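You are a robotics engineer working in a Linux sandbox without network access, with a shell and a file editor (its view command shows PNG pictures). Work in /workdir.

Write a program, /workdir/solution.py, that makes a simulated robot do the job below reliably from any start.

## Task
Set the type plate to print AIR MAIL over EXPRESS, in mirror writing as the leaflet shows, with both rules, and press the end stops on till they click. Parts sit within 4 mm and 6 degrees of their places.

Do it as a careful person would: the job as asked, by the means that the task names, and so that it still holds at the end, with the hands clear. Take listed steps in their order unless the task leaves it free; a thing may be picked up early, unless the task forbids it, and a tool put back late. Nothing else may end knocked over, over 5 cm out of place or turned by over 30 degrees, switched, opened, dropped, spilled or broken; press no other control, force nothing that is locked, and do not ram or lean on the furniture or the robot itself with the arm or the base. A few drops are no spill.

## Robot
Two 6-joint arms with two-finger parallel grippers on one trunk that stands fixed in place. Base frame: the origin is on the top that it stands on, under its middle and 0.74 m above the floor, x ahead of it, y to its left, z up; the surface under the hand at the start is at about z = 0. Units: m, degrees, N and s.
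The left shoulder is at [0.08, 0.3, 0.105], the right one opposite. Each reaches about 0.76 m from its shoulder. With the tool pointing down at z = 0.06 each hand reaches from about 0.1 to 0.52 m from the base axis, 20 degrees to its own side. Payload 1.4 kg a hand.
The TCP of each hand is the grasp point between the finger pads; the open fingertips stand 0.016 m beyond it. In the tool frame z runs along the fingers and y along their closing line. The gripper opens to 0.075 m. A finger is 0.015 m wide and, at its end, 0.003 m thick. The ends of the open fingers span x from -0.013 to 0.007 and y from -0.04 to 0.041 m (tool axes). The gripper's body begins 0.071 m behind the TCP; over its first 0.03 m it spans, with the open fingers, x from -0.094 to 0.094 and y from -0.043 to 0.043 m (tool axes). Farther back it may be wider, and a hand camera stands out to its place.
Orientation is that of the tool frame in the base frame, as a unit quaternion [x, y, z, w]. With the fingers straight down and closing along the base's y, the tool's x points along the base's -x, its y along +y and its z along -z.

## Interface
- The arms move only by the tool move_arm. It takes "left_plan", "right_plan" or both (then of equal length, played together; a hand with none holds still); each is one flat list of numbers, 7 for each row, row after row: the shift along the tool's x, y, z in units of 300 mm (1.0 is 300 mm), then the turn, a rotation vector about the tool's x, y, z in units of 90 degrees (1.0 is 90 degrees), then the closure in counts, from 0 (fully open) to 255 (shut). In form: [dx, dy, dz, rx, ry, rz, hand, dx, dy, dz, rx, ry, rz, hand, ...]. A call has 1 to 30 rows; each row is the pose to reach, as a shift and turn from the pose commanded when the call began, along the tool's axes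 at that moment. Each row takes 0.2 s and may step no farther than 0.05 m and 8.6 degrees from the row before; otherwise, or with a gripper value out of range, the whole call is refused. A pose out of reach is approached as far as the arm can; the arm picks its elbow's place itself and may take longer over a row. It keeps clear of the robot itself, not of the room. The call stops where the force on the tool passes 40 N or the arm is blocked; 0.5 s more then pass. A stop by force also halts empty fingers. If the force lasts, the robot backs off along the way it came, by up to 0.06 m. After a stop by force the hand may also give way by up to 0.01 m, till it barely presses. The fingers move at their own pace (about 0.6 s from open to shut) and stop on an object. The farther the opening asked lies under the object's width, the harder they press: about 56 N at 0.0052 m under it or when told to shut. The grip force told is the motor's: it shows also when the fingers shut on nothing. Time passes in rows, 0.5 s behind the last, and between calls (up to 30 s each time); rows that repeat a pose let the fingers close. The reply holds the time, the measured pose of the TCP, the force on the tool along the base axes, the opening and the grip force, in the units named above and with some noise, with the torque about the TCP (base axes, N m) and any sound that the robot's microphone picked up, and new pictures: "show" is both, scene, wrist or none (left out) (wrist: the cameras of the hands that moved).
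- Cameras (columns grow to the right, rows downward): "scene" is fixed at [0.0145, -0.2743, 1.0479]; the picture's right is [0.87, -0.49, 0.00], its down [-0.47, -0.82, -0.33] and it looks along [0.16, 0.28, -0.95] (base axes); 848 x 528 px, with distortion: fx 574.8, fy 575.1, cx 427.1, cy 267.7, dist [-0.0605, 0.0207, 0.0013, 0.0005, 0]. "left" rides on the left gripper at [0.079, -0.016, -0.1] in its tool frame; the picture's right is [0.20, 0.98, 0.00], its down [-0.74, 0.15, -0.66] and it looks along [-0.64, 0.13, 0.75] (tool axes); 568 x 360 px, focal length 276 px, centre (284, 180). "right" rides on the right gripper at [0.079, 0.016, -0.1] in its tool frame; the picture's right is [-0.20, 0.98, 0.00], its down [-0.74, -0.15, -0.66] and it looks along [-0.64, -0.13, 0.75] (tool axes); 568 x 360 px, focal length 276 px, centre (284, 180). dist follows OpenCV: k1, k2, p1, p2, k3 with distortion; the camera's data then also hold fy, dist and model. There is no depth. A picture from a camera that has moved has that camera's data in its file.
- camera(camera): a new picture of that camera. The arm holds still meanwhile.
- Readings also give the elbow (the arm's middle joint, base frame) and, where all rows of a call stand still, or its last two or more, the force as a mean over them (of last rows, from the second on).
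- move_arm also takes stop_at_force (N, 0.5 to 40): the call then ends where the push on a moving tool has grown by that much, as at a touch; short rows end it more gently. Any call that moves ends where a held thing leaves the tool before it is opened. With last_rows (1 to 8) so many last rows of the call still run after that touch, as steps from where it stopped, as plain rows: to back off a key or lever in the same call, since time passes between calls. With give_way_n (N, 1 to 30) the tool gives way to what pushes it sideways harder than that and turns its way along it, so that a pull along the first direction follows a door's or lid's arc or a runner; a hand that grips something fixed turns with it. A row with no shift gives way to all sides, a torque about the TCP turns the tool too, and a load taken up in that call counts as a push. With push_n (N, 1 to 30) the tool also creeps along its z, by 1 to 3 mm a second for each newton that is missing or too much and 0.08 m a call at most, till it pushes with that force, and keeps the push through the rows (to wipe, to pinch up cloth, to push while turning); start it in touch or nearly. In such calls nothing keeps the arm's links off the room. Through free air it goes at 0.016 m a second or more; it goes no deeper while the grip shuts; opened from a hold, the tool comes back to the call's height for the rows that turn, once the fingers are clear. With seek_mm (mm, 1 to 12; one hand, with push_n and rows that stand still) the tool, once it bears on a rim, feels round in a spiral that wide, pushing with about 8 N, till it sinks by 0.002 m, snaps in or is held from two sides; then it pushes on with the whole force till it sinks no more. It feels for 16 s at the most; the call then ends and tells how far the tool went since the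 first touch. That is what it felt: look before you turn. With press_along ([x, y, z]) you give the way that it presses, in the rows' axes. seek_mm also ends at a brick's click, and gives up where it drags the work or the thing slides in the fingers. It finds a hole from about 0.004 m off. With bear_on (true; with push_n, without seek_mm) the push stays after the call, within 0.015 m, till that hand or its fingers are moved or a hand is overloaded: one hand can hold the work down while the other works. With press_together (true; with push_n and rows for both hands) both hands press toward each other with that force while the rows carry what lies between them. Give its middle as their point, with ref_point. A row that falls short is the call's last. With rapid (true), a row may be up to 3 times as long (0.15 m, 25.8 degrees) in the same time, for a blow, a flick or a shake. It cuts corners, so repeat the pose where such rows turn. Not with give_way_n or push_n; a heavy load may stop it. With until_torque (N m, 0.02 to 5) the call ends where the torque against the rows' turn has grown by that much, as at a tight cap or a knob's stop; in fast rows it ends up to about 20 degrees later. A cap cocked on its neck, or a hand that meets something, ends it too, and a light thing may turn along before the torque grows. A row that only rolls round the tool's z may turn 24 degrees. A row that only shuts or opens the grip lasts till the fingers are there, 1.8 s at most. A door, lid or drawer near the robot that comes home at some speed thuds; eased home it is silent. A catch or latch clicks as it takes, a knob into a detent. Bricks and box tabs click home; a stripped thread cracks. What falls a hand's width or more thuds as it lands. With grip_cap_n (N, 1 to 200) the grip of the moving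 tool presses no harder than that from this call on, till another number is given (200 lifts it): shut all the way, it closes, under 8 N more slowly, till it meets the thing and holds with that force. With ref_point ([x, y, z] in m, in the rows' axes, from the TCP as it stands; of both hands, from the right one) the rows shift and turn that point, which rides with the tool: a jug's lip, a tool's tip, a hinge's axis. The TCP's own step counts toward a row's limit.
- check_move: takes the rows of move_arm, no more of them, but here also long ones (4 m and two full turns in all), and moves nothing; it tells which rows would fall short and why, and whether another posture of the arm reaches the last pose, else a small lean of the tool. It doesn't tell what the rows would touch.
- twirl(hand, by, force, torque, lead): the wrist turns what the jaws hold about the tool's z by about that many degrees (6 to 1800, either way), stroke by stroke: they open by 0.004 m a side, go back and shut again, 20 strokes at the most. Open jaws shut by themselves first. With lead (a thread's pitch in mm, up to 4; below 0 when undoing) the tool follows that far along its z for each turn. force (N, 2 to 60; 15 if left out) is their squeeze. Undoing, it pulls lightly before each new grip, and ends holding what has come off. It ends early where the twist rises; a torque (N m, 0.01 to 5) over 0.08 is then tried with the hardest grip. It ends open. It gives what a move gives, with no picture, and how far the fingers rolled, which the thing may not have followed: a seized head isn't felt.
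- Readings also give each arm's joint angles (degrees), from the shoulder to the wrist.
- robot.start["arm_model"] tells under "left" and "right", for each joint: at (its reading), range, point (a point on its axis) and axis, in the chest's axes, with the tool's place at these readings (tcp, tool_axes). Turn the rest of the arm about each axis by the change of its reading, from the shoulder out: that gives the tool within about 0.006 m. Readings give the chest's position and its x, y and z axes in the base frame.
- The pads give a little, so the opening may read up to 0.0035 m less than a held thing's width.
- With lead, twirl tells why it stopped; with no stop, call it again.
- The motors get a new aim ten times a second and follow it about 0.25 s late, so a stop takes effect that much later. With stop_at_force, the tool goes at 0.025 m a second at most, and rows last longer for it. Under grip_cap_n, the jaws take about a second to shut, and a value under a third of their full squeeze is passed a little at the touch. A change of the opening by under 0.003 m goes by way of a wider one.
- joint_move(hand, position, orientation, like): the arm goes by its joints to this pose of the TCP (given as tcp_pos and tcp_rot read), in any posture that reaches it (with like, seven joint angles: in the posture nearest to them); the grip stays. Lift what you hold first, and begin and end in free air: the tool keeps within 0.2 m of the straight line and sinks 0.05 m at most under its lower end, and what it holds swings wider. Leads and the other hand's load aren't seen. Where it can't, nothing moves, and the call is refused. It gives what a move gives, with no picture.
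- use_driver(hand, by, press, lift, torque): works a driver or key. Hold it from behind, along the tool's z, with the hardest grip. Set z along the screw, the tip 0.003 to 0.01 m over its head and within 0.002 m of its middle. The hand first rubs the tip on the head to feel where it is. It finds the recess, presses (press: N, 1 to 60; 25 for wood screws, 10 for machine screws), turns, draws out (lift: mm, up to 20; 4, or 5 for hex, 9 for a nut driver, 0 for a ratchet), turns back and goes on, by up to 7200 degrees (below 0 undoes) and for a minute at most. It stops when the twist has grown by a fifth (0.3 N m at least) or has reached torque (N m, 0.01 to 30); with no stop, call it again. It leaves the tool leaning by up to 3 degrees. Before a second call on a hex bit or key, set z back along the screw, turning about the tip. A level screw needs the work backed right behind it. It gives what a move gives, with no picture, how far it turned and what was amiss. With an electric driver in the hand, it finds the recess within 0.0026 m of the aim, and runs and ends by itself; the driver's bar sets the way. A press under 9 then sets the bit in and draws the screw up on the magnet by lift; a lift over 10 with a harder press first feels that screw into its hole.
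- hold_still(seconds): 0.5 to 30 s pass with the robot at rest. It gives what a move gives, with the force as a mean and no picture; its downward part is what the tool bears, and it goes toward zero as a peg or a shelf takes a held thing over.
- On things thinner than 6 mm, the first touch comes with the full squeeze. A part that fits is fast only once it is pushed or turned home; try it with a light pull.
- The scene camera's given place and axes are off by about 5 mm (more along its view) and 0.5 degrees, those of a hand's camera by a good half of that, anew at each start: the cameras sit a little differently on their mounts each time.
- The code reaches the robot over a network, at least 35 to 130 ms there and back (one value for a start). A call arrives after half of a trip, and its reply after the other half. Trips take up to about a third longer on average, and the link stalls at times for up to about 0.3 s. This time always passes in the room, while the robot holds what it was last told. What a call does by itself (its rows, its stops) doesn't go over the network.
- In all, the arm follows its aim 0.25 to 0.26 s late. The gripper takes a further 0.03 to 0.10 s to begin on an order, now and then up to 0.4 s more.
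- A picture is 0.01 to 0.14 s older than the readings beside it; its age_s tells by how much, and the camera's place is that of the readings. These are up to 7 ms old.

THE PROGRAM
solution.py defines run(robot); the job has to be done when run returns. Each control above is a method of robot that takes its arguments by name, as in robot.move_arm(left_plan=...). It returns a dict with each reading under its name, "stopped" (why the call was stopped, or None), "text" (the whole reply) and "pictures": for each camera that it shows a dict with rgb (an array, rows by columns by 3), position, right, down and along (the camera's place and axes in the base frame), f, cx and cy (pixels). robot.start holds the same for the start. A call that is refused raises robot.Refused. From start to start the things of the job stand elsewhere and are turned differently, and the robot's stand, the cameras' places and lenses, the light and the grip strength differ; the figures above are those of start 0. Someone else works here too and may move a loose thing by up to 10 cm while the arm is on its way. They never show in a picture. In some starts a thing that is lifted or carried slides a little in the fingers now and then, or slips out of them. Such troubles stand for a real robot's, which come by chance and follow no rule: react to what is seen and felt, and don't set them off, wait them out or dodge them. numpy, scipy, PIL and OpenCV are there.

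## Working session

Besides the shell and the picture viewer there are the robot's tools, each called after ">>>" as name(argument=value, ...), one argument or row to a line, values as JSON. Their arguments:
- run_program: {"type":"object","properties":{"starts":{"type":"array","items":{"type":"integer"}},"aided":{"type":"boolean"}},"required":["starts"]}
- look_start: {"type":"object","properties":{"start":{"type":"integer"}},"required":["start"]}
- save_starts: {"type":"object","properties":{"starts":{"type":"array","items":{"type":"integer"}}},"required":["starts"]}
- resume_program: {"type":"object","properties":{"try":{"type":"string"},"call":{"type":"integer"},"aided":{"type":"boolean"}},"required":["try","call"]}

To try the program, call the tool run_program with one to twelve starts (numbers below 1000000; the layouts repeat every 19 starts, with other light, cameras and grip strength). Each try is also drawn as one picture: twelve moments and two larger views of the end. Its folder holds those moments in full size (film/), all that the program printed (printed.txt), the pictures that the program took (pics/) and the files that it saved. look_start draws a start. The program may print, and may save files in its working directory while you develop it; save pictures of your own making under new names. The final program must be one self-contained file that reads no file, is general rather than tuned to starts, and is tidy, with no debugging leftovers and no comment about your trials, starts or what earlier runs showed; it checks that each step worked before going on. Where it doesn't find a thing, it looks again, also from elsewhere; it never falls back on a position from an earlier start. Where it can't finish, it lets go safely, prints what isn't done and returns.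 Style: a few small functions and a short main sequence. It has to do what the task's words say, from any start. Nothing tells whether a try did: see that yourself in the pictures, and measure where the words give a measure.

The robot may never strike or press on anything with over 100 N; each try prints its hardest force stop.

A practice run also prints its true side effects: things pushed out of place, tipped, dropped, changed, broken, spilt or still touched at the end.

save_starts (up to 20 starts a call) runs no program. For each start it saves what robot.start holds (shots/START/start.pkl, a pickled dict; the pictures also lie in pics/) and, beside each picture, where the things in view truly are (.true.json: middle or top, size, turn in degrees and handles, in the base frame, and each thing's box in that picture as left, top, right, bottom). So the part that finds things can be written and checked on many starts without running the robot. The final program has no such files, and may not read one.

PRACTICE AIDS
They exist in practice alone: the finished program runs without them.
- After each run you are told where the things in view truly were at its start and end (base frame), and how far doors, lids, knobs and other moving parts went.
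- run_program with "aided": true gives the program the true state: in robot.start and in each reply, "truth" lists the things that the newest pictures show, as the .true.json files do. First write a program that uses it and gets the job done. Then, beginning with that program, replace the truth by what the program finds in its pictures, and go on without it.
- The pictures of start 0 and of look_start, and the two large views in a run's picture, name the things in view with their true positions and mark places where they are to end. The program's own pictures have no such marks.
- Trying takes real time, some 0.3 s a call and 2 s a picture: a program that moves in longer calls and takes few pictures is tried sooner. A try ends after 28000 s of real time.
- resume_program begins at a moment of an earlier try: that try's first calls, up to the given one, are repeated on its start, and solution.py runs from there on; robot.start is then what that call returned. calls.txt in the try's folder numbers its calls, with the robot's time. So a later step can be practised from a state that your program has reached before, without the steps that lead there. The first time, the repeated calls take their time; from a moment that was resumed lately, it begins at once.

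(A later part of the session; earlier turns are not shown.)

View /workdir/v/leaf1.png

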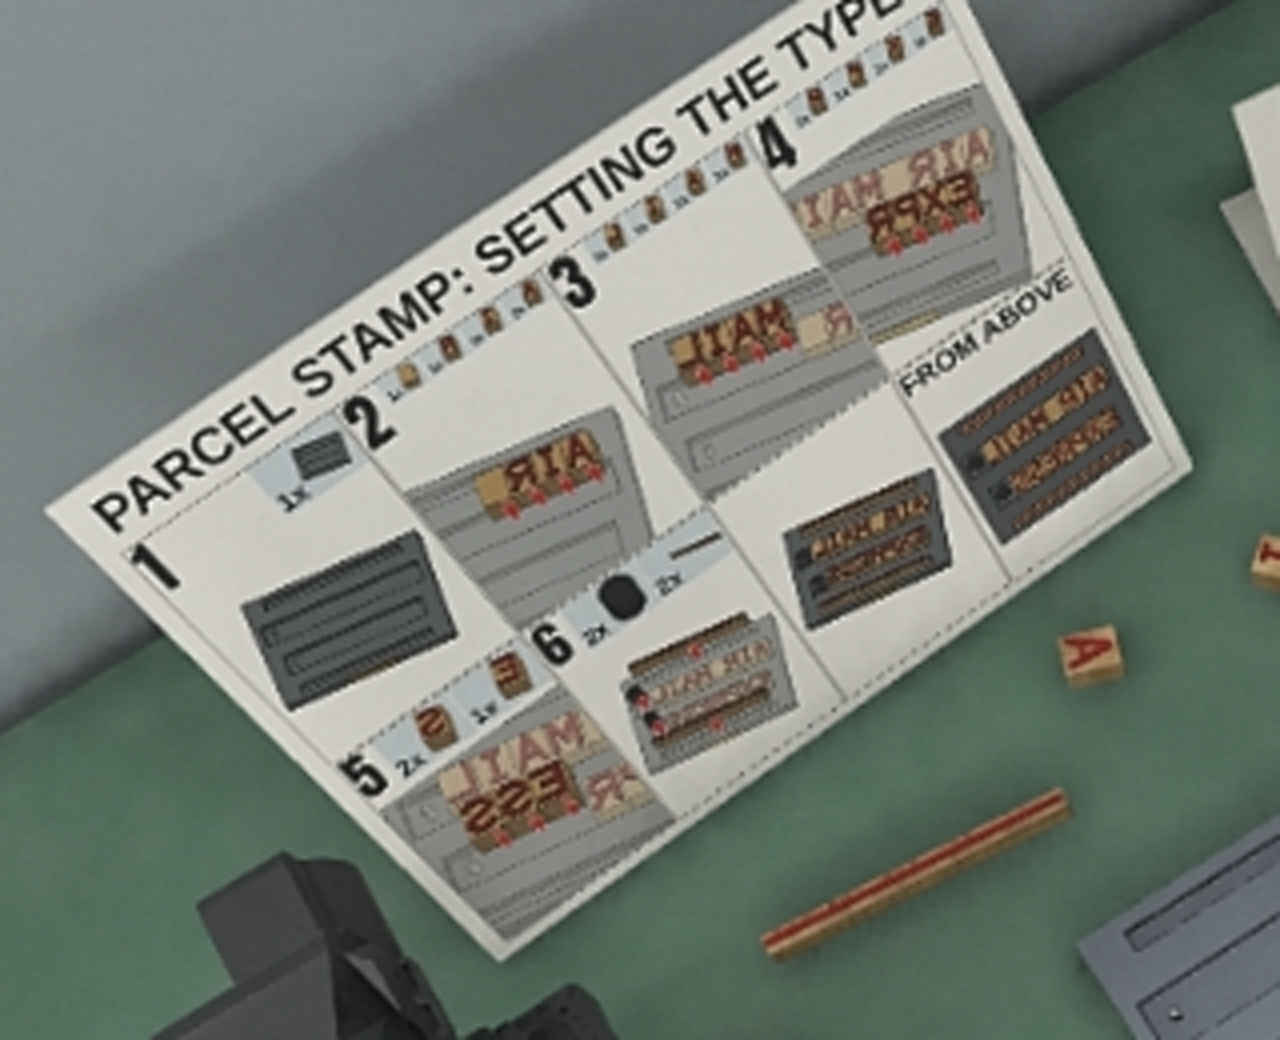

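View /workdir/v/sc0.png

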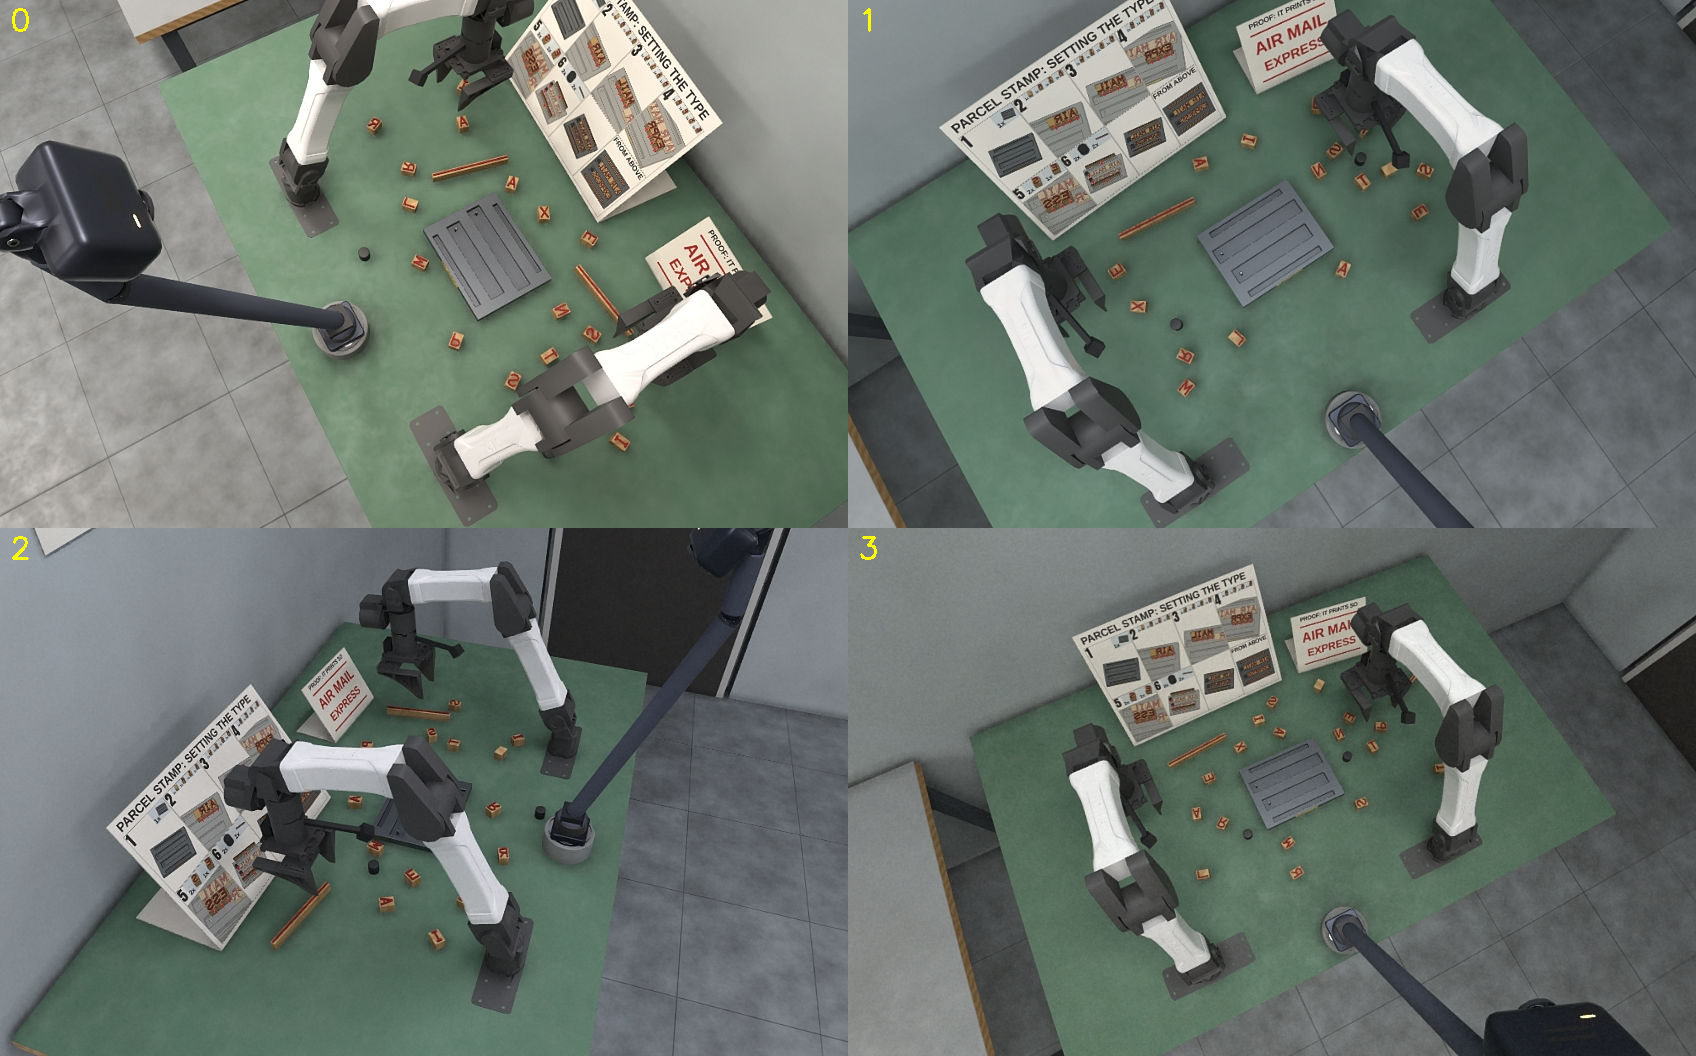

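View /workdir/v/sc4.png

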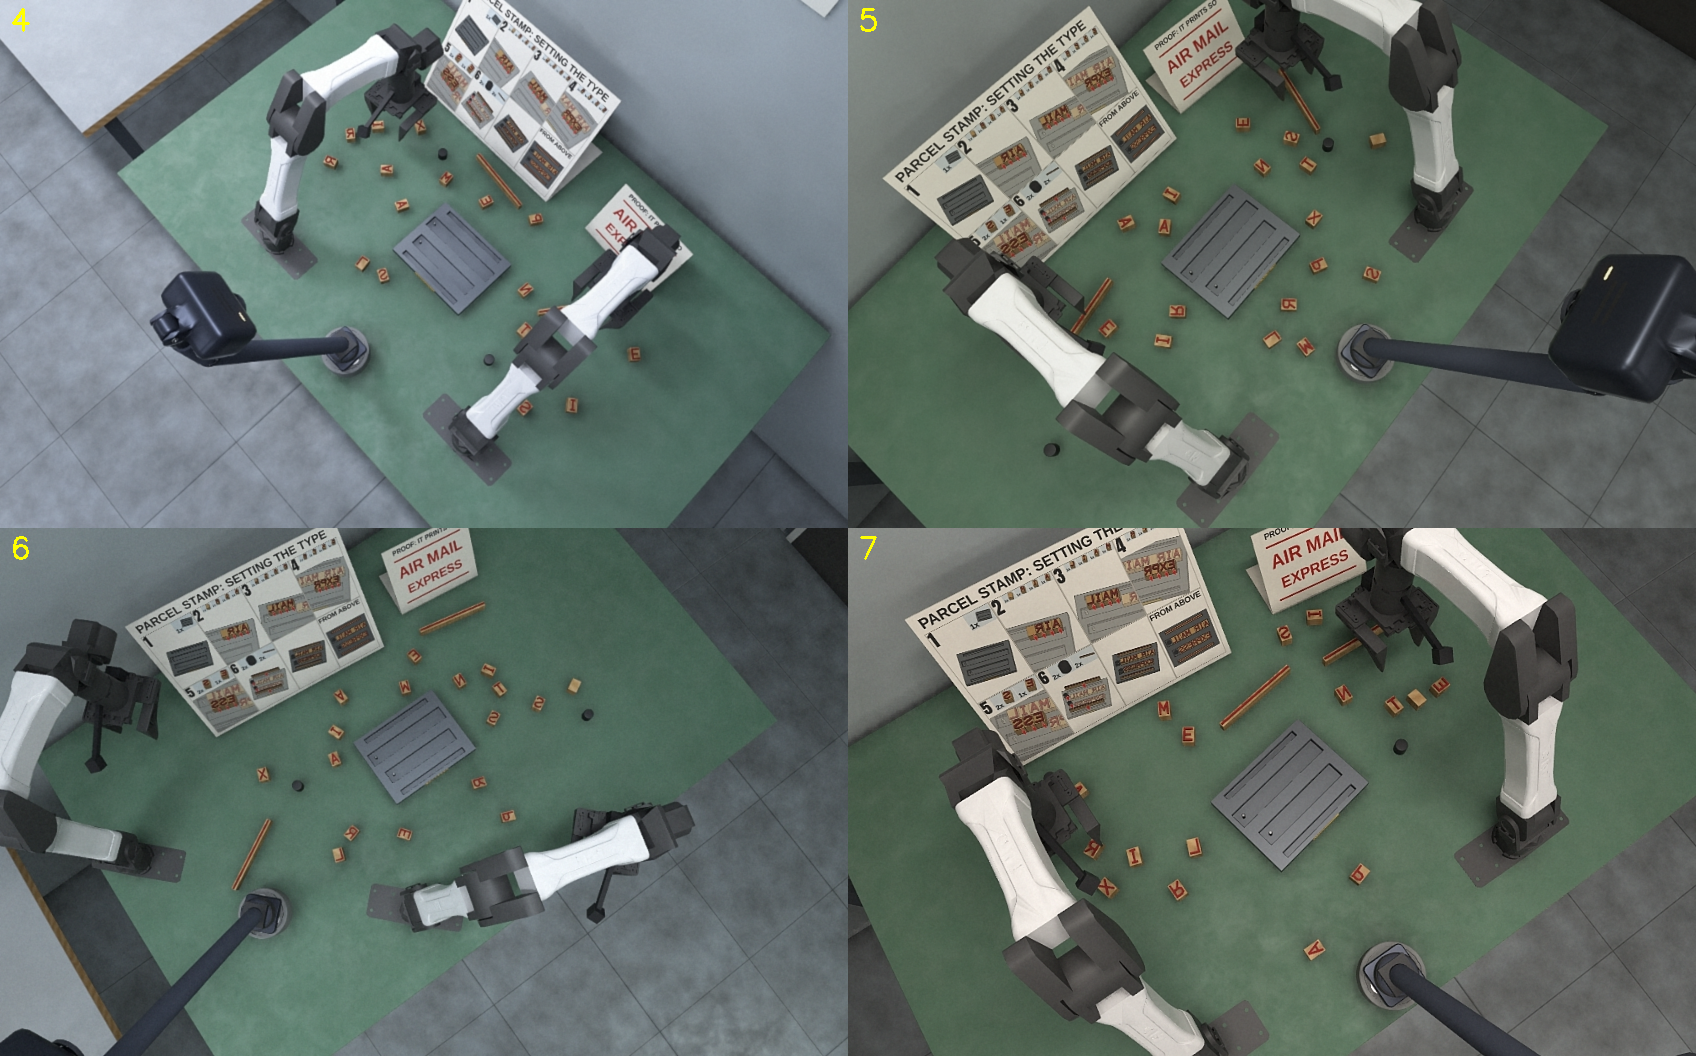

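View /workdir/v/sc8.png

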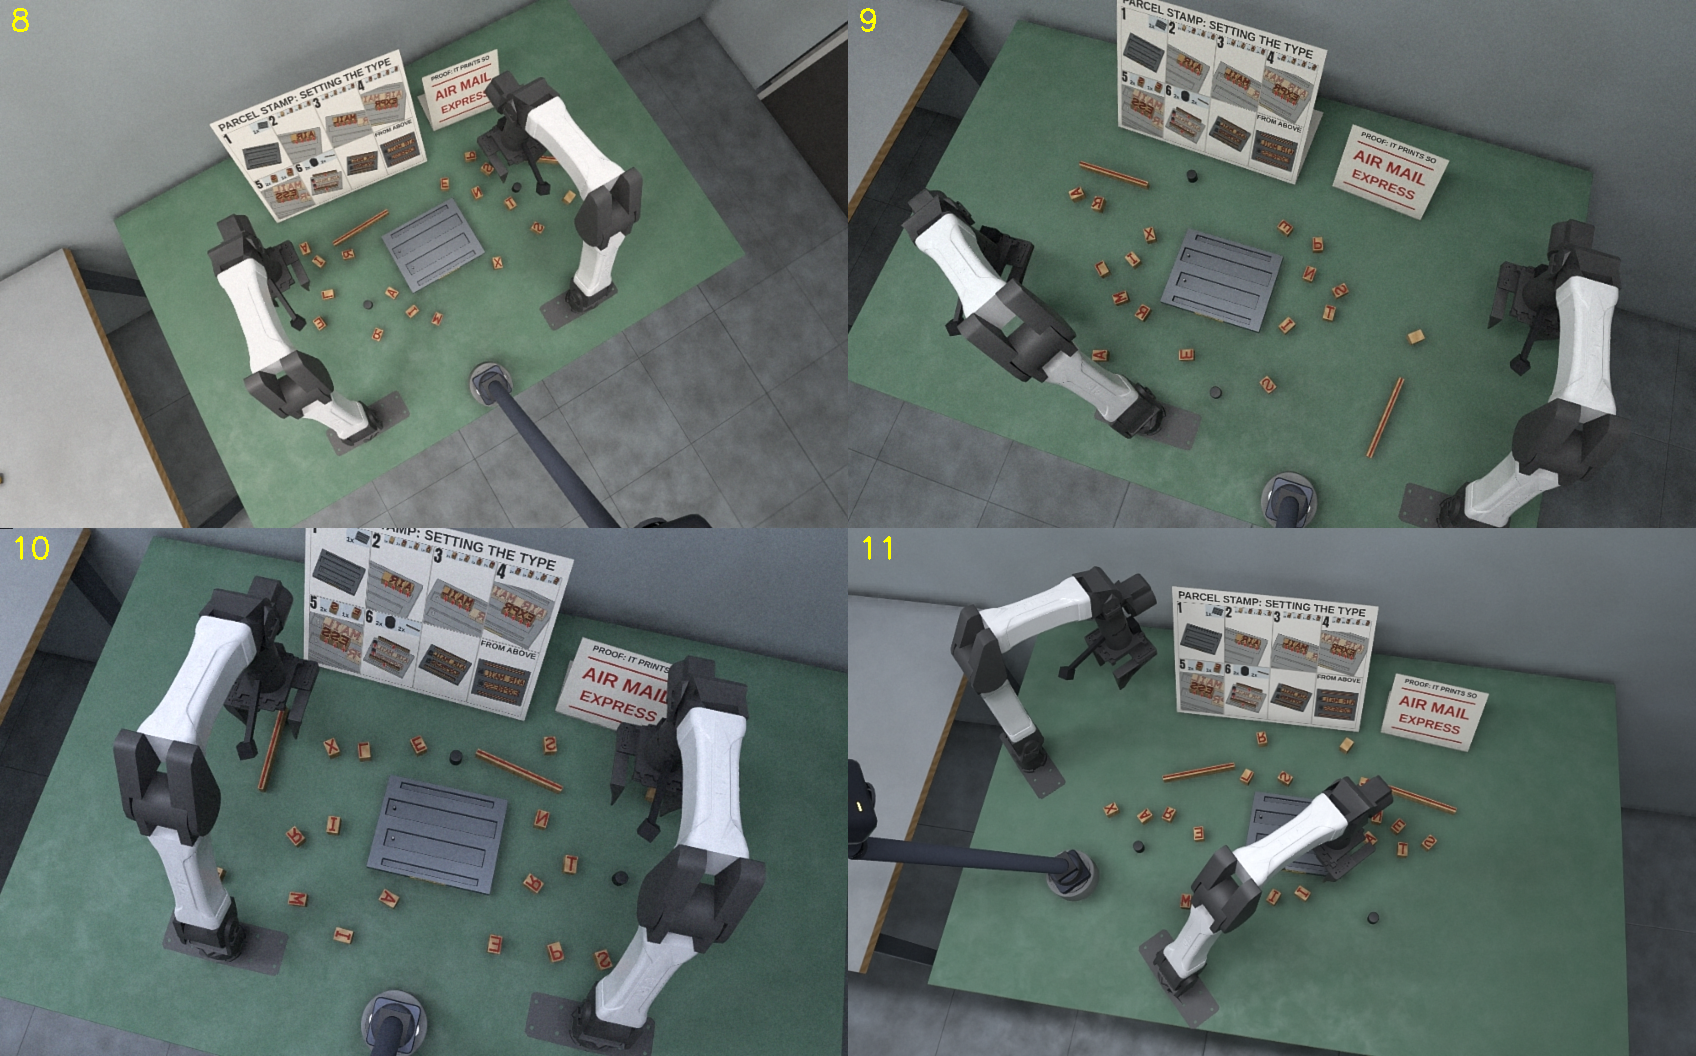

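View /workdir/v/sc12.png

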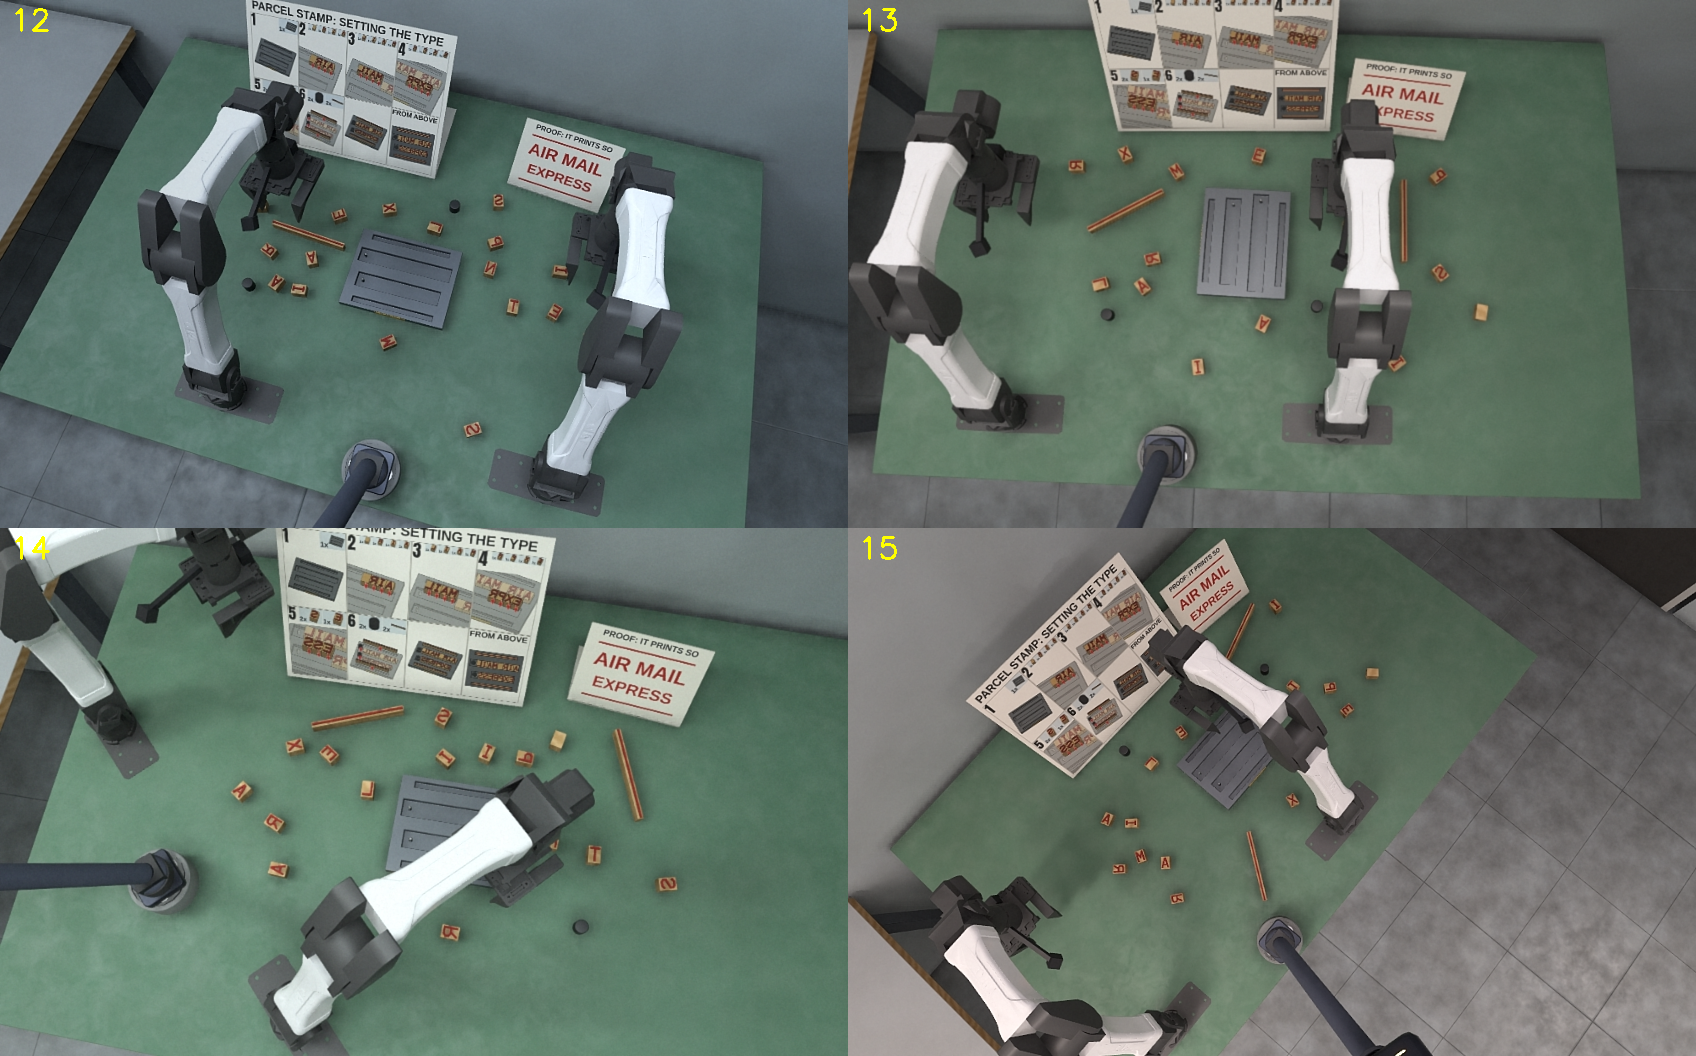

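View /workdir/v/sc16.png

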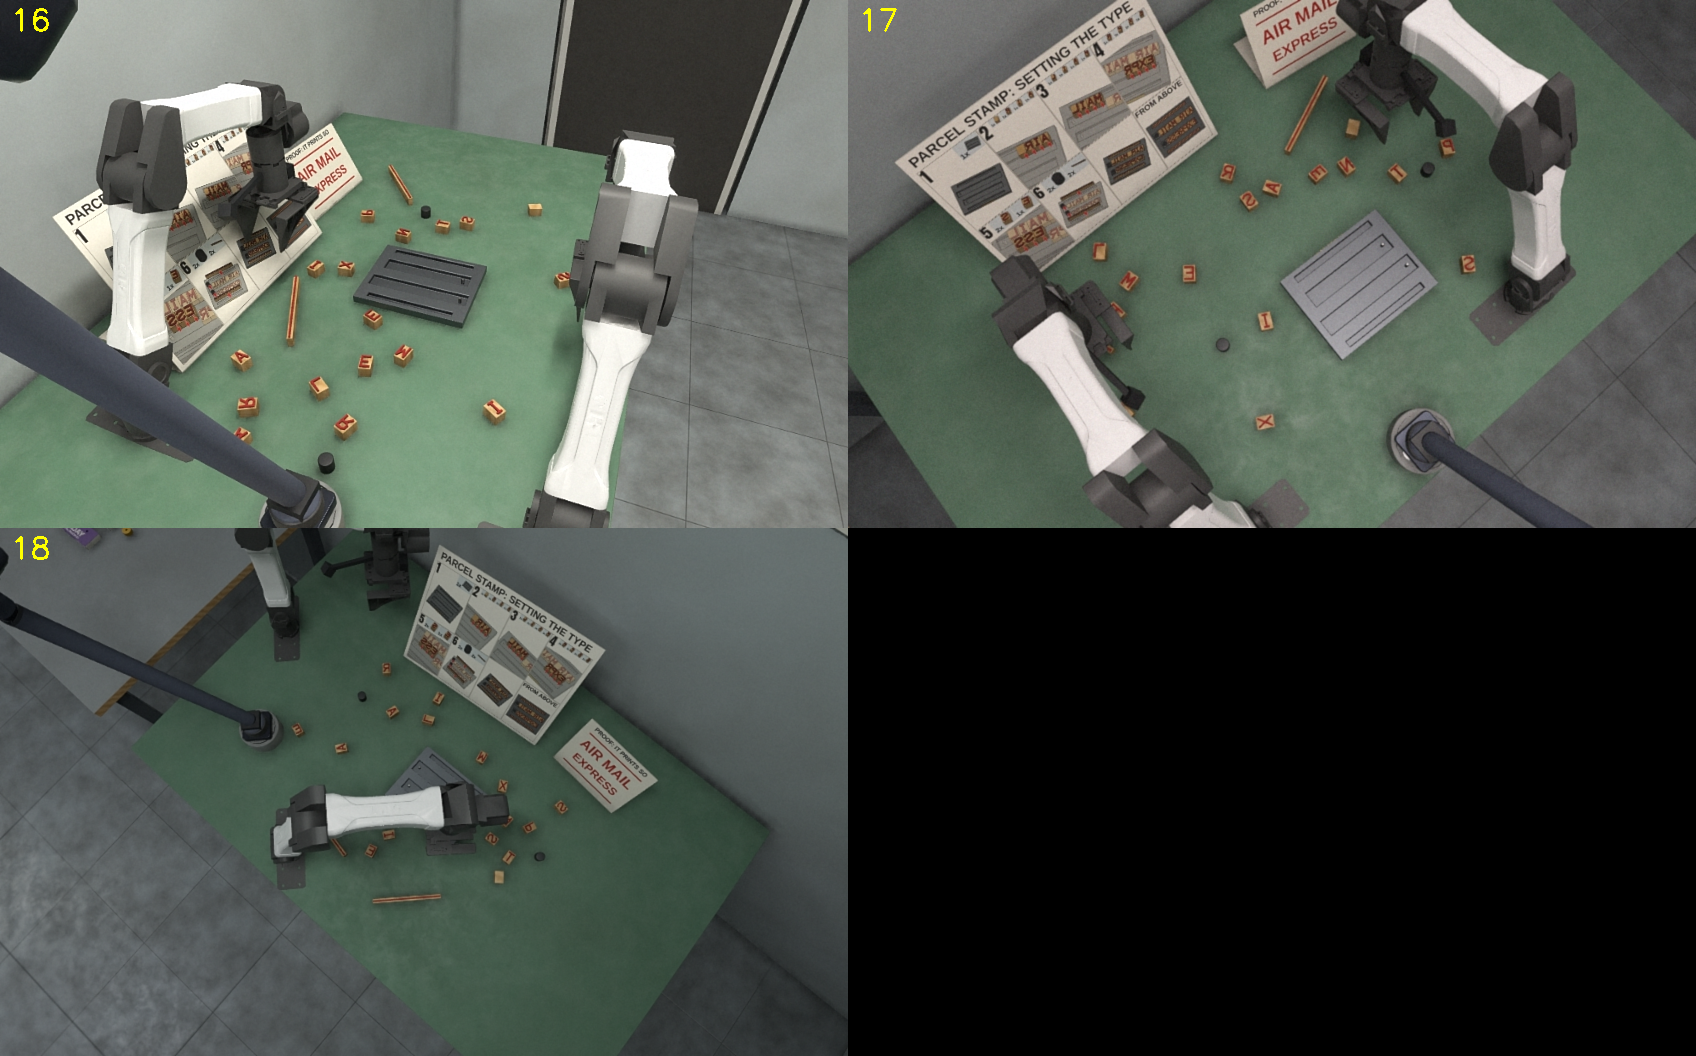

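```bash
cd /workdir; cat > solution.py <<'EOF'
import numpy as np, os, pickle, time, sys
from scipy.spatial.transform import Rotation as Rot
def down(yaw, lean=0):
    R0=np.diag([-1.,1,-1])
    return Rot.from_euler('z',yaw,degrees=True).as_matrix()@Rot.from_euler('y',-lean,degrees=True).as_matrix()@R0
def run(robot):
    print(os.getcwd(), os.listdir('.'), sys.version, os.cpu_count())
    print([k for k in robot.start], [a for a in dir(robot) if not a.startswith('_')])
    print(robot.start.get('truth'))
    log=[]
    def go(hand,p,R):
        try:
            r=robot.joint_move(hand=hand,position=list(map(float,p)),orientation=list(Rot.from_matrix(R).as_quat()))
        except robot.Refused as e:
            print('refused',e); return
        print(p, r['text'])
        r=robot.camera(camera=hand)
        log.append(r)
        return r
    r=go('left',[0.33,0.03,0.10],down(0))
    print({k:v for k,v in r.items() if k not in('pictures','truth')})
    go('left',[0.31,0.05,0.05],down(0))
    go('left',[0.31,0.05,0.05],down(-90))
    go('left',[0.31,-0.02,0.09],down(-90))
    go('left',[0.28,0.05,0.09],down(0,-25))
    go('left',[0.12,0.14,0.05],down(-90))
    go('left',[0.45,0.10,0.12],down(0,25))
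    go('left',[0.48,0.06,0.12],down(0,30))
    go('left',[0.45,0.2,0.14],down(0,35))
    go('right',[0.36,-0.16,0.06],down(0))
    go('right',[0.24,-0.2,0.06],down(0))
    print(robot.check_move(left_plan=[0,0,-0.1,0,0,0,0, 1,0,0,0,0,0,0, -1,0,0,0,0,0,0])['text'])
    r=robot.move_arm(left_plan=[0.1,0,0,0,0,0,128,0.1,0,0,0,0,0,128,0.1,0,0,0,0,0,128],show='both')
    print(r['text'])
    log.append(r)
    pickle.dump(log,open('log.pkl','wb'))
EOF
```

```text
(no output)
```

>>> run_program(
  starts=[0],
  aided=true,
)

```text
start 0: the program ran to its end; ended at 14 s after 23 calls; force stops 0; side effects: none; picture: runs/003_start0/film.png
truly, at the start (base frame, m): type plate middle [0.31, 0.0, 0.011], turned -90.0 degrees; letter a type block middle [0.433, 0.103, 0.012], turned -48.0 degrees; letter i type block middle [0.332, -0.412, 0.012], turned 22.0 degrees; letter r type block middle [0.269, 0.234, 0.012], turned -133.0 degrees; blank type block middle [0.427, -0.328, 0.01], turned 73.0 degrees; letter m type block middle [0.19, 0.047, 0.012], turned 34.0 degrees; letter a type block middle [0.419, 0.274, 0.012], turned -14.0 degrees; letter i type block middle [0.467, 0.351, 0.012], turned -58.0 degrees; letter l type block middle [0.232, 0.163, 0.012], turned -139.0 degrees; letter e type block middle [0.382, -0.359, 0.012], turned -10.0 degrees; letter x type block middle [0.453, 0.017, 0.012], turned 150.0 degrees; letter p type block middle [0.173, -0.117, 0.012], turned 129.0 degrees; letter r type block middle [0.255, 0.359, 0.012], turned -62.0 degrees; letter e type block middle [0.501, -0.072, 0.012], turned 25.0 degrees; letter s type block middle [0.225, -0.23, 0.012], turned 123.0 degrees; letter s type block middle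 [0.397, -0.23, 0.012], turned 25.0 degrees
truly, at the end (base frame, m): type plate middle [0.31, 0.0, 0.011], turned -90.0 degrees; letter a type block middle [0.433, 0.103, 0.012], turned -48.0 degrees; letter i type block middle [0.332, -0.412, 0.012], turned 22.0 degrees; letter r type block middle [0.269, 0.234, 0.012], turned -133.0 degrees; blank type block middle [0.427, -0.328, 0.01], turned 73.0 degrees; letter m type block middle [0.19, 0.047, 0.012], turned 34.0 degrees; letter a type block middle [0.419, 0.274, 0.012], turned -14.0 degrees; letter i type block middle [0.467, 0.351, 0.012], turned -58.0 degrees; letter l type block middle [0.232, 0.163, 0.012], turned -139.0 degrees; letter e type block middle [0.382, -0.359, 0.012], turned -10.0 degrees; letter x type block middle [0.453, 0.017, 0.012], turned 150.0 degrees; letter p type block middle [0.173, -0.117, 0.012], turned 129.0 degrees; letter r type block middle [0.255, 0.359, 0.012], turned -62.0 degrees; letter e type block middle [0.501, -0.072, 0.012], turned 25.0 degrees; letter s type block middle [0.225, -0.23, 0.012], turned 123.0 degrees; letter s type block middle [0.397, -0.23, 0.012], turned 25.0 degrees
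0, 0.0001, 0.0], [-0.0001, 1.0, 0.0], [0.0, 0.0, 1.0]]
[0.36, -0.16, 0.06] time_s: 11.8
left_tcp_pos: [0.4514, 0.2004, 0.1398]
left_tcp_rot: [-0.001, 0.953, 0.003, 0.302]
left_wrist_force: [0.6, -0.5, -0.1]
left_torque: [0.03, 0.03, 0.02]
left_opening: 0.075
left_grip_force: 0.0
left_joint angles: [16.9, 7.3, 0.0, 97.4, 41.5, 100.1, 14.0]
left_elbow: [0.111, 0.2838, 0.367]
right_tcp_pos: [0.3611, -0.1582, 0.0584]
right_tcp_rot: [-0.003, 1.0, 0.002, -0.001]
right_wrist_force: [-0.2, 0.8, -0.8]
right_torque: [0.03, 0.01, 0.05]
right_opening: 0.075
right_grip_force: 0.1
right_joint angles: [22.2, 23.6, 0.0, 91.2, 65.2, 89.7, 21.9]
right_elbow: [0.1759, -0.2521, 0.3471]
chest position: [-0.0, -0.0001, 0.105]
chest axes: [[1.0, 0.0, 0.0], [0.0, 1.0, 0.0], [0.0, 0.0, 1.0]]
[0.24, -0.2, 0.06] time_s: 13.1
left_tcp_pos: [0.4513, 0.2001, 0.1397]
left_tcp_rot: [-0.001, 0.953, 0.004, 0.302]
left_wrist_force: [0.0, -0.7, 0.0]
left_torque: [0.0, 0.0, 0.02]
left_opening: 0.075
left_grip_force: 0.1
left_joint angles: [16.9, 7.3, 0.0, 97.4, 41.5, 100.1, 14.0]
left_elbow: [0.111, 0.2838, 0.367]
right_tcp_pos: [0.2411, -0.1998, 0.0604]
right_tcp_rot: [-0.001, 1.0, 0.003, -0.001]
right_wrist_force: [2.0, 0.5, 1.3]
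right_torque: [-0.04, 0.01, 0.0]
right_opening: 0.075
right_grip_force: 0.1
right_joint angles: [23.7, -3.5, 0.0, 123.0, 60.6, 89.7, 23.7]
right_elbow: [0.0628, -0.299, 0.369]
chest position: [-0.0, -0.0001, 0.105]
chest axes: [[1.0, 0.0, 0.0], [0.0, 1.0, 0.0], [0.0, 0.0, 1.0]]
left hand would fall short: row 2, 3 (row 2: the arm would meet the robot's body; short by 0.035 m and 0.0 degrees; no clear posture reaches the last pose from here)
time_s: 14.4
left_tcp_pos: [0.4263, 0.2012, 0.122]
left_tcp_rot: [-0.001, 0.955, 0.001, 0.297]
left_wrist_force: [1.2, -0.2, -0.1]
left_mean force: [2.1, -0.06, 0.37]
left_torque: [0.0, 0.02, -0.02]
left_opening: 0.037
left_grip_force: 0.1
left_joint angles: [17.8, 2.6, 0.0, 106.4, 37.9, 100.1, 14.9]
left_elbow: [0.09, 0.29, 0.3689]
right_tcp_pos: [0.2409, -0.1997, 0.0604]
right_tcp_rot: [-0.001, 1.0, 0.003, -0.002]
right_wrist_force: [0.7, 0.1, 0.0]
right_mean force: [0.72, -0.17, 0.21]
right_torque: [-0.02, 0.03, -0.01]
right_opening: 0.075
right_grip_force: 0.1
right_joint angles: [23.8, -3.5, 0.0, 123.0, 60.6, 89.7, 23.7]
right_elbow: [0.0631, -0.2981, 0.3689]
left joints allow a turn about the tool's z of: [140.0, -100.0]
chest position: [-0.0, -0.0001, 0.105]
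chest axes: [[1.0, 0.0, 0.0], [0.0, 1.0, 0.0], [0.0, 0.0, 1.0]]
```

```bash
cd /workdir/runs/003_start0; ls . pics film; head -c 1500 printed.txt; echo; grep -n "refused\|^\[\|tcp_" printed.txt | cut -c1-200 | grep -v "^2:" | head -70; cat calls.txt | cut -c1-200 | head -5
```

```text
.:
calls.txt
film
film.png
log.pkl
pics
printed.txt
solution.py

film:
00_0s.png
01_0s.png
02_5s.png
03_5s.png
04_5s.png
05_11s.png
06_11s.png
07_14s.png
08_14s.png
09_14s.png
10_14s.png
11_14s.png

pics:
000_left.json
000_left.png
000_right.json
000_right.png
000_scene.json
000_scene.png
002_left.json
002_left.png
004_left.json
004_left.png
006_left.json
006_left.png
009_left.json
009_left.png
012_left.json
012_left.png
014_left.json
014_left.png
016_left.json
016_left.png
019_left.json
019_left.png
021_right.json
021_right.png
023_right.json
023_right.png
025_left.json
025_left.png
025_scene.json
025_scene.png
/workdir/runs/003_start0 ['.link', 'solution.py', 'printed.txt', 'pics'] 3.13.15 (main, Aug  5 2026, 12:25:43) [GCC 15.3.0] 2
['stopped', 'text', 'time_s', 'left_tcp_pos', 'left_tcp_rot', 'left_wrist_force', 'left_torque', 'left_opening', 'left_grip_force', 'left_joint angles', 'left_elbow', 'right_tcp_pos', 'right_tcp_rot', 'right_wrist_force', 'right_torque', 'right_opening', 'right_grip_force', 'right_joint angles', 'right_elbow', 'chest position', 'chest axes', 'truth', 'pictures', 'arm_model'] ['Refused', 'start']
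[{'name': 'type plate', 'centre': [0.31, 0.0, 0.011], 'size': [0.208, 0.164, 0.021], 'yaw': -90.0, 'tilt': 0, 'foot_top_z': [0.0, 0.021]}, {'name': 'letter a type block', 'centre': [0.433, 0.103, 0.012], 'size': [0.02, 0.028, 0.023], 'yaw': -48.0, 'tilt': 0, 'foot_top_z': [0.0, 0.023]}, {'name': 'letter i type block', 'centre': [0.332, -0.412, 0.012], 'size': [0.02, 0.028, 0.023], 'yaw': 22.0, 'tilt': 0, 'foot_top_z': [0.0, 0.023]}, {'name': 'letter r type block', 'centre': [0.269, 0.234, 0.012], 'size': [0.02, 0.028, 0.023], 'yaw': -133.0, 'tilt': 0, 'foot_top_z': [0.0, 0.023]}, {'name': 'blank type block', 'centre': [0.427, -0.328, 0.01], 'size': [0.02, 0.028, 0.02], 'yaw': 73.0, 'tilt': 0, 'foot_top_z': [0.0, 0.02]}, {'name': 'letter m type block', 'centre': [0.19, 0.047, 0.012], 'size': [0.02, 0.028, 0.023], 'yaw': 34.0, 'tilt': 0, 'foot_top_z': [0.0, 0.023]}, {'name': 'letter a type block', 'centre': [0.419, 0.274, 0.012], 'size': [0.02, 0.028, 0.023], 'ya
3:[{'name': 'type plate', 'centre': [0.31, 0.0, 0.011], 'size': [0.208, 0.164, 0.021], 'yaw': -90.0, 'tilt': 0, 'foot_top_z': [0.0, 0.021]}, {'name': 'letter a type block', 'centre': [0.433, 0.103, 0.
4:[0.33, 0.03, 0.1] time_s: 1.2
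5:left_tcp_pos: [0.3283, 0.0278, 0.1012]
6:left_tcp_rot: [0.005, 1.0, -0.004, 0.0]
13:right_tcp_pos: [0.3953, -0.2968, 0.1217]
14:right_tcp_rot: [0.0, 1.0, 0.002, -0.021]
24:[0.31, 0.05, 0.05] time_s: 2.4
25:left_tcp_pos: [0.309, 0.047, 0.0493]
26:left_tcp_rot: [0.001, 1.0, -0.002, -0.003]
33:right_tcp_pos: [0.3953, -0.2964, 0.1217]
34:right_tcp_rot: [0.0, 1.0, 0.002, -0.021]
43:[0.31, 0.05, 0.05] time_s: 3.8
44:left_tcp_pos: [0.3102, 0.0497, 0.0495]
45:left_tcp_rot: [0.708, 0.707, -0.002, 0.001]
52:right_tcp_pos: [0.3953, -0.2965, 0.1217]
53:right_tcp_rot: [0.0, 1.0, 0.002, -0.021]
62:[0.31, -0.02, 0.09] time_s: 5.0
63:left_tcp_pos: [0.3095, -0.0194, 0.0904]
64:left_tcp_rot: [0.709, 0.705, -0.002, 0.0]
71:right_tcp_pos: [0.3953, -0.2967, 0.1217]
72:right_tcp_rot: [0.0, 1.0, 0.002, -0.021]
81:refused it found no way there; nothing moved
82:[0.12, 0.14, 0.05] time_s: 6.9
83:left_tcp_pos: [0.1199, 0.1386, 0.0502]
84:left_tcp_rot: [0.707, 0.707, -0.002, -0.002]
91:right_tcp_pos: [0.3953, -0.2965, 0.1217]
92:right_tcp_rot: [0.0, 1.0, 0.002, -0.021]
101:[0.45, 0.1, 0.12] time_s: 8.4
102:left_tcp_pos: [0.4503, 0.1008, 0.1213]
103:left_tcp_rot: [-0.001, 0.976, -0.002, 0.218]
110:right_tcp_pos: [0.3954, -0.2964, 0.1217]
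111:right_tcp_rot: [0.0, 1.0, 0.002, -0.021]
120:[0.48, 0.06, 0.12] time_s: 9.4
121:left_tcp_pos: [0.4791, 0.0606, 0.1204]
122:left_tcp_rot: [0.0, 0.967, -0.002, 0.255]
129:right_tcp_pos: [0.3953, -0.2967, 0.1217]
130:right_tcp_rot: [0.0, 1.0, 0.002, -0.021]
139:[0.45, 0.2, 0.14] time_s: 10.7
140:left_tcp_pos: [0.4514, 0.1997, 0.14]
141:left_tcp_rot: [-0.001, 0.953, 0.004, 0.302]
148:right_tcp_pos: [0.3953, -0.2964, 0.1217]
149:right_tcp_rot: [0.0, 1.0, 0.002, -0.021]
158:[0.36, -0.16, 0.06] time_s: 11.8
159:left_tcp_pos: [0.4514, 0.2004, 0.1398]
160:left_tcp_rot: [-0.001, 0.953, 0.003, 0.302]
167:right_tcp_pos: [0.3611, -0.1582, 0.0584]
168:right_tcp_rot: [-0.003, 1.0, 0.002, -0.001]
177:[0.24, -0.2, 0.06] time_s: 13.1
178:left_tcp_pos: [0.4513, 0.2001, 0.1397]
179:left_tcp_rot: [-0.001, 0.953, 0.004, 0.302]
186:right_tcp_pos: [0.2411, -0.1998, 0.0604]
187:right_tcp_rot: [-0.001, 1.0, 0.003, -0.001]
198:left_tcp_pos: [0.4263, 0.2012, 0.122]
199:left_tcp_rot: [-0.001, 0.955, 0.001, 0.297]
207:right_tcp_pos: [0.2409, -0.1997, 0.0604]
208:right_tcp_rot: [-0.001, 1.0, 0.003, -0.002]
1 1.2 s joint_move
2 1.4 s camera
3 2.4 s joint_move
4 2.5 s camera
5 3.8 s joint_move
```

View /workdir/runs/003_start0/film.png

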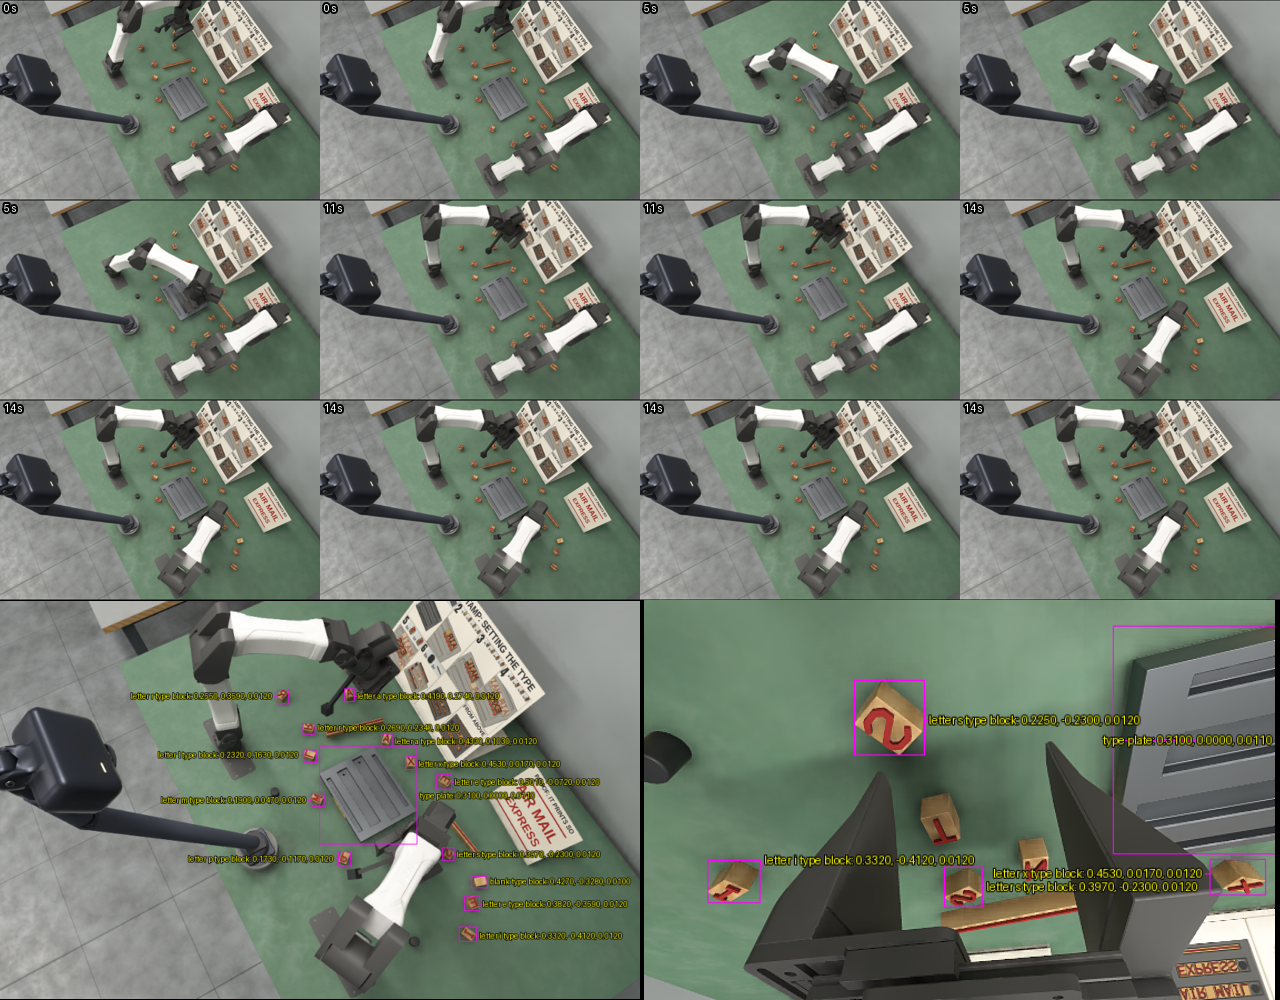

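```bash
cd /workdir; cat > mont.py <<'EOF'
import sys,cv2,numpy as np
def mont(files,out,cols=2,scale=1.0,rot=False):
    ims=[]
    for f in files:
        im=cv2.imread(f) if isinstance(f,str) else f
        if rot: im=im[::-1,::-1].copy()
        im=cv2.resize(im,None,fx=scale,fy=scale,interpolation=cv2.INTER_CUBIC if scale>1 else cv2.INTER_AREA)
        if isinstance(f,str): cv2.putText(im,f.split('/')[-1][:-4],(5,15),0,0.5,(0,255,255),1)
        ims.append(im)
    h=max(i.shape[0] for i in ims); w=max(i.shape[1] for i in ims)
    ims=[cv2.copyMakeBorder(i,0,h-i.shape[0],0,w-i.shape[1],cv2.BORDER_CONSTANT) for i in ims]
    while len(ims)%cols: ims.append(np.zeros_like(ims[0]))
    cv2.imwrite(out,np.vstack([np.hstack(ims[i:i+cols]) for i in range(0,len(ims),cols)]))
if __name__=='__main__':
    mont(sys.argv[4:],'/workdir/v/m.png',int(sys.argv[1]),float(sys.argv[2]),sys.argv[3]=='r')
EOF
cd runs/003_start0/pics; python3 /workdir/mont.py 2 1.5 r 002_left.png 004_left.png 006_left.png 009_left.png 012_left.png 016_left.png
```

```text
(no output)
```

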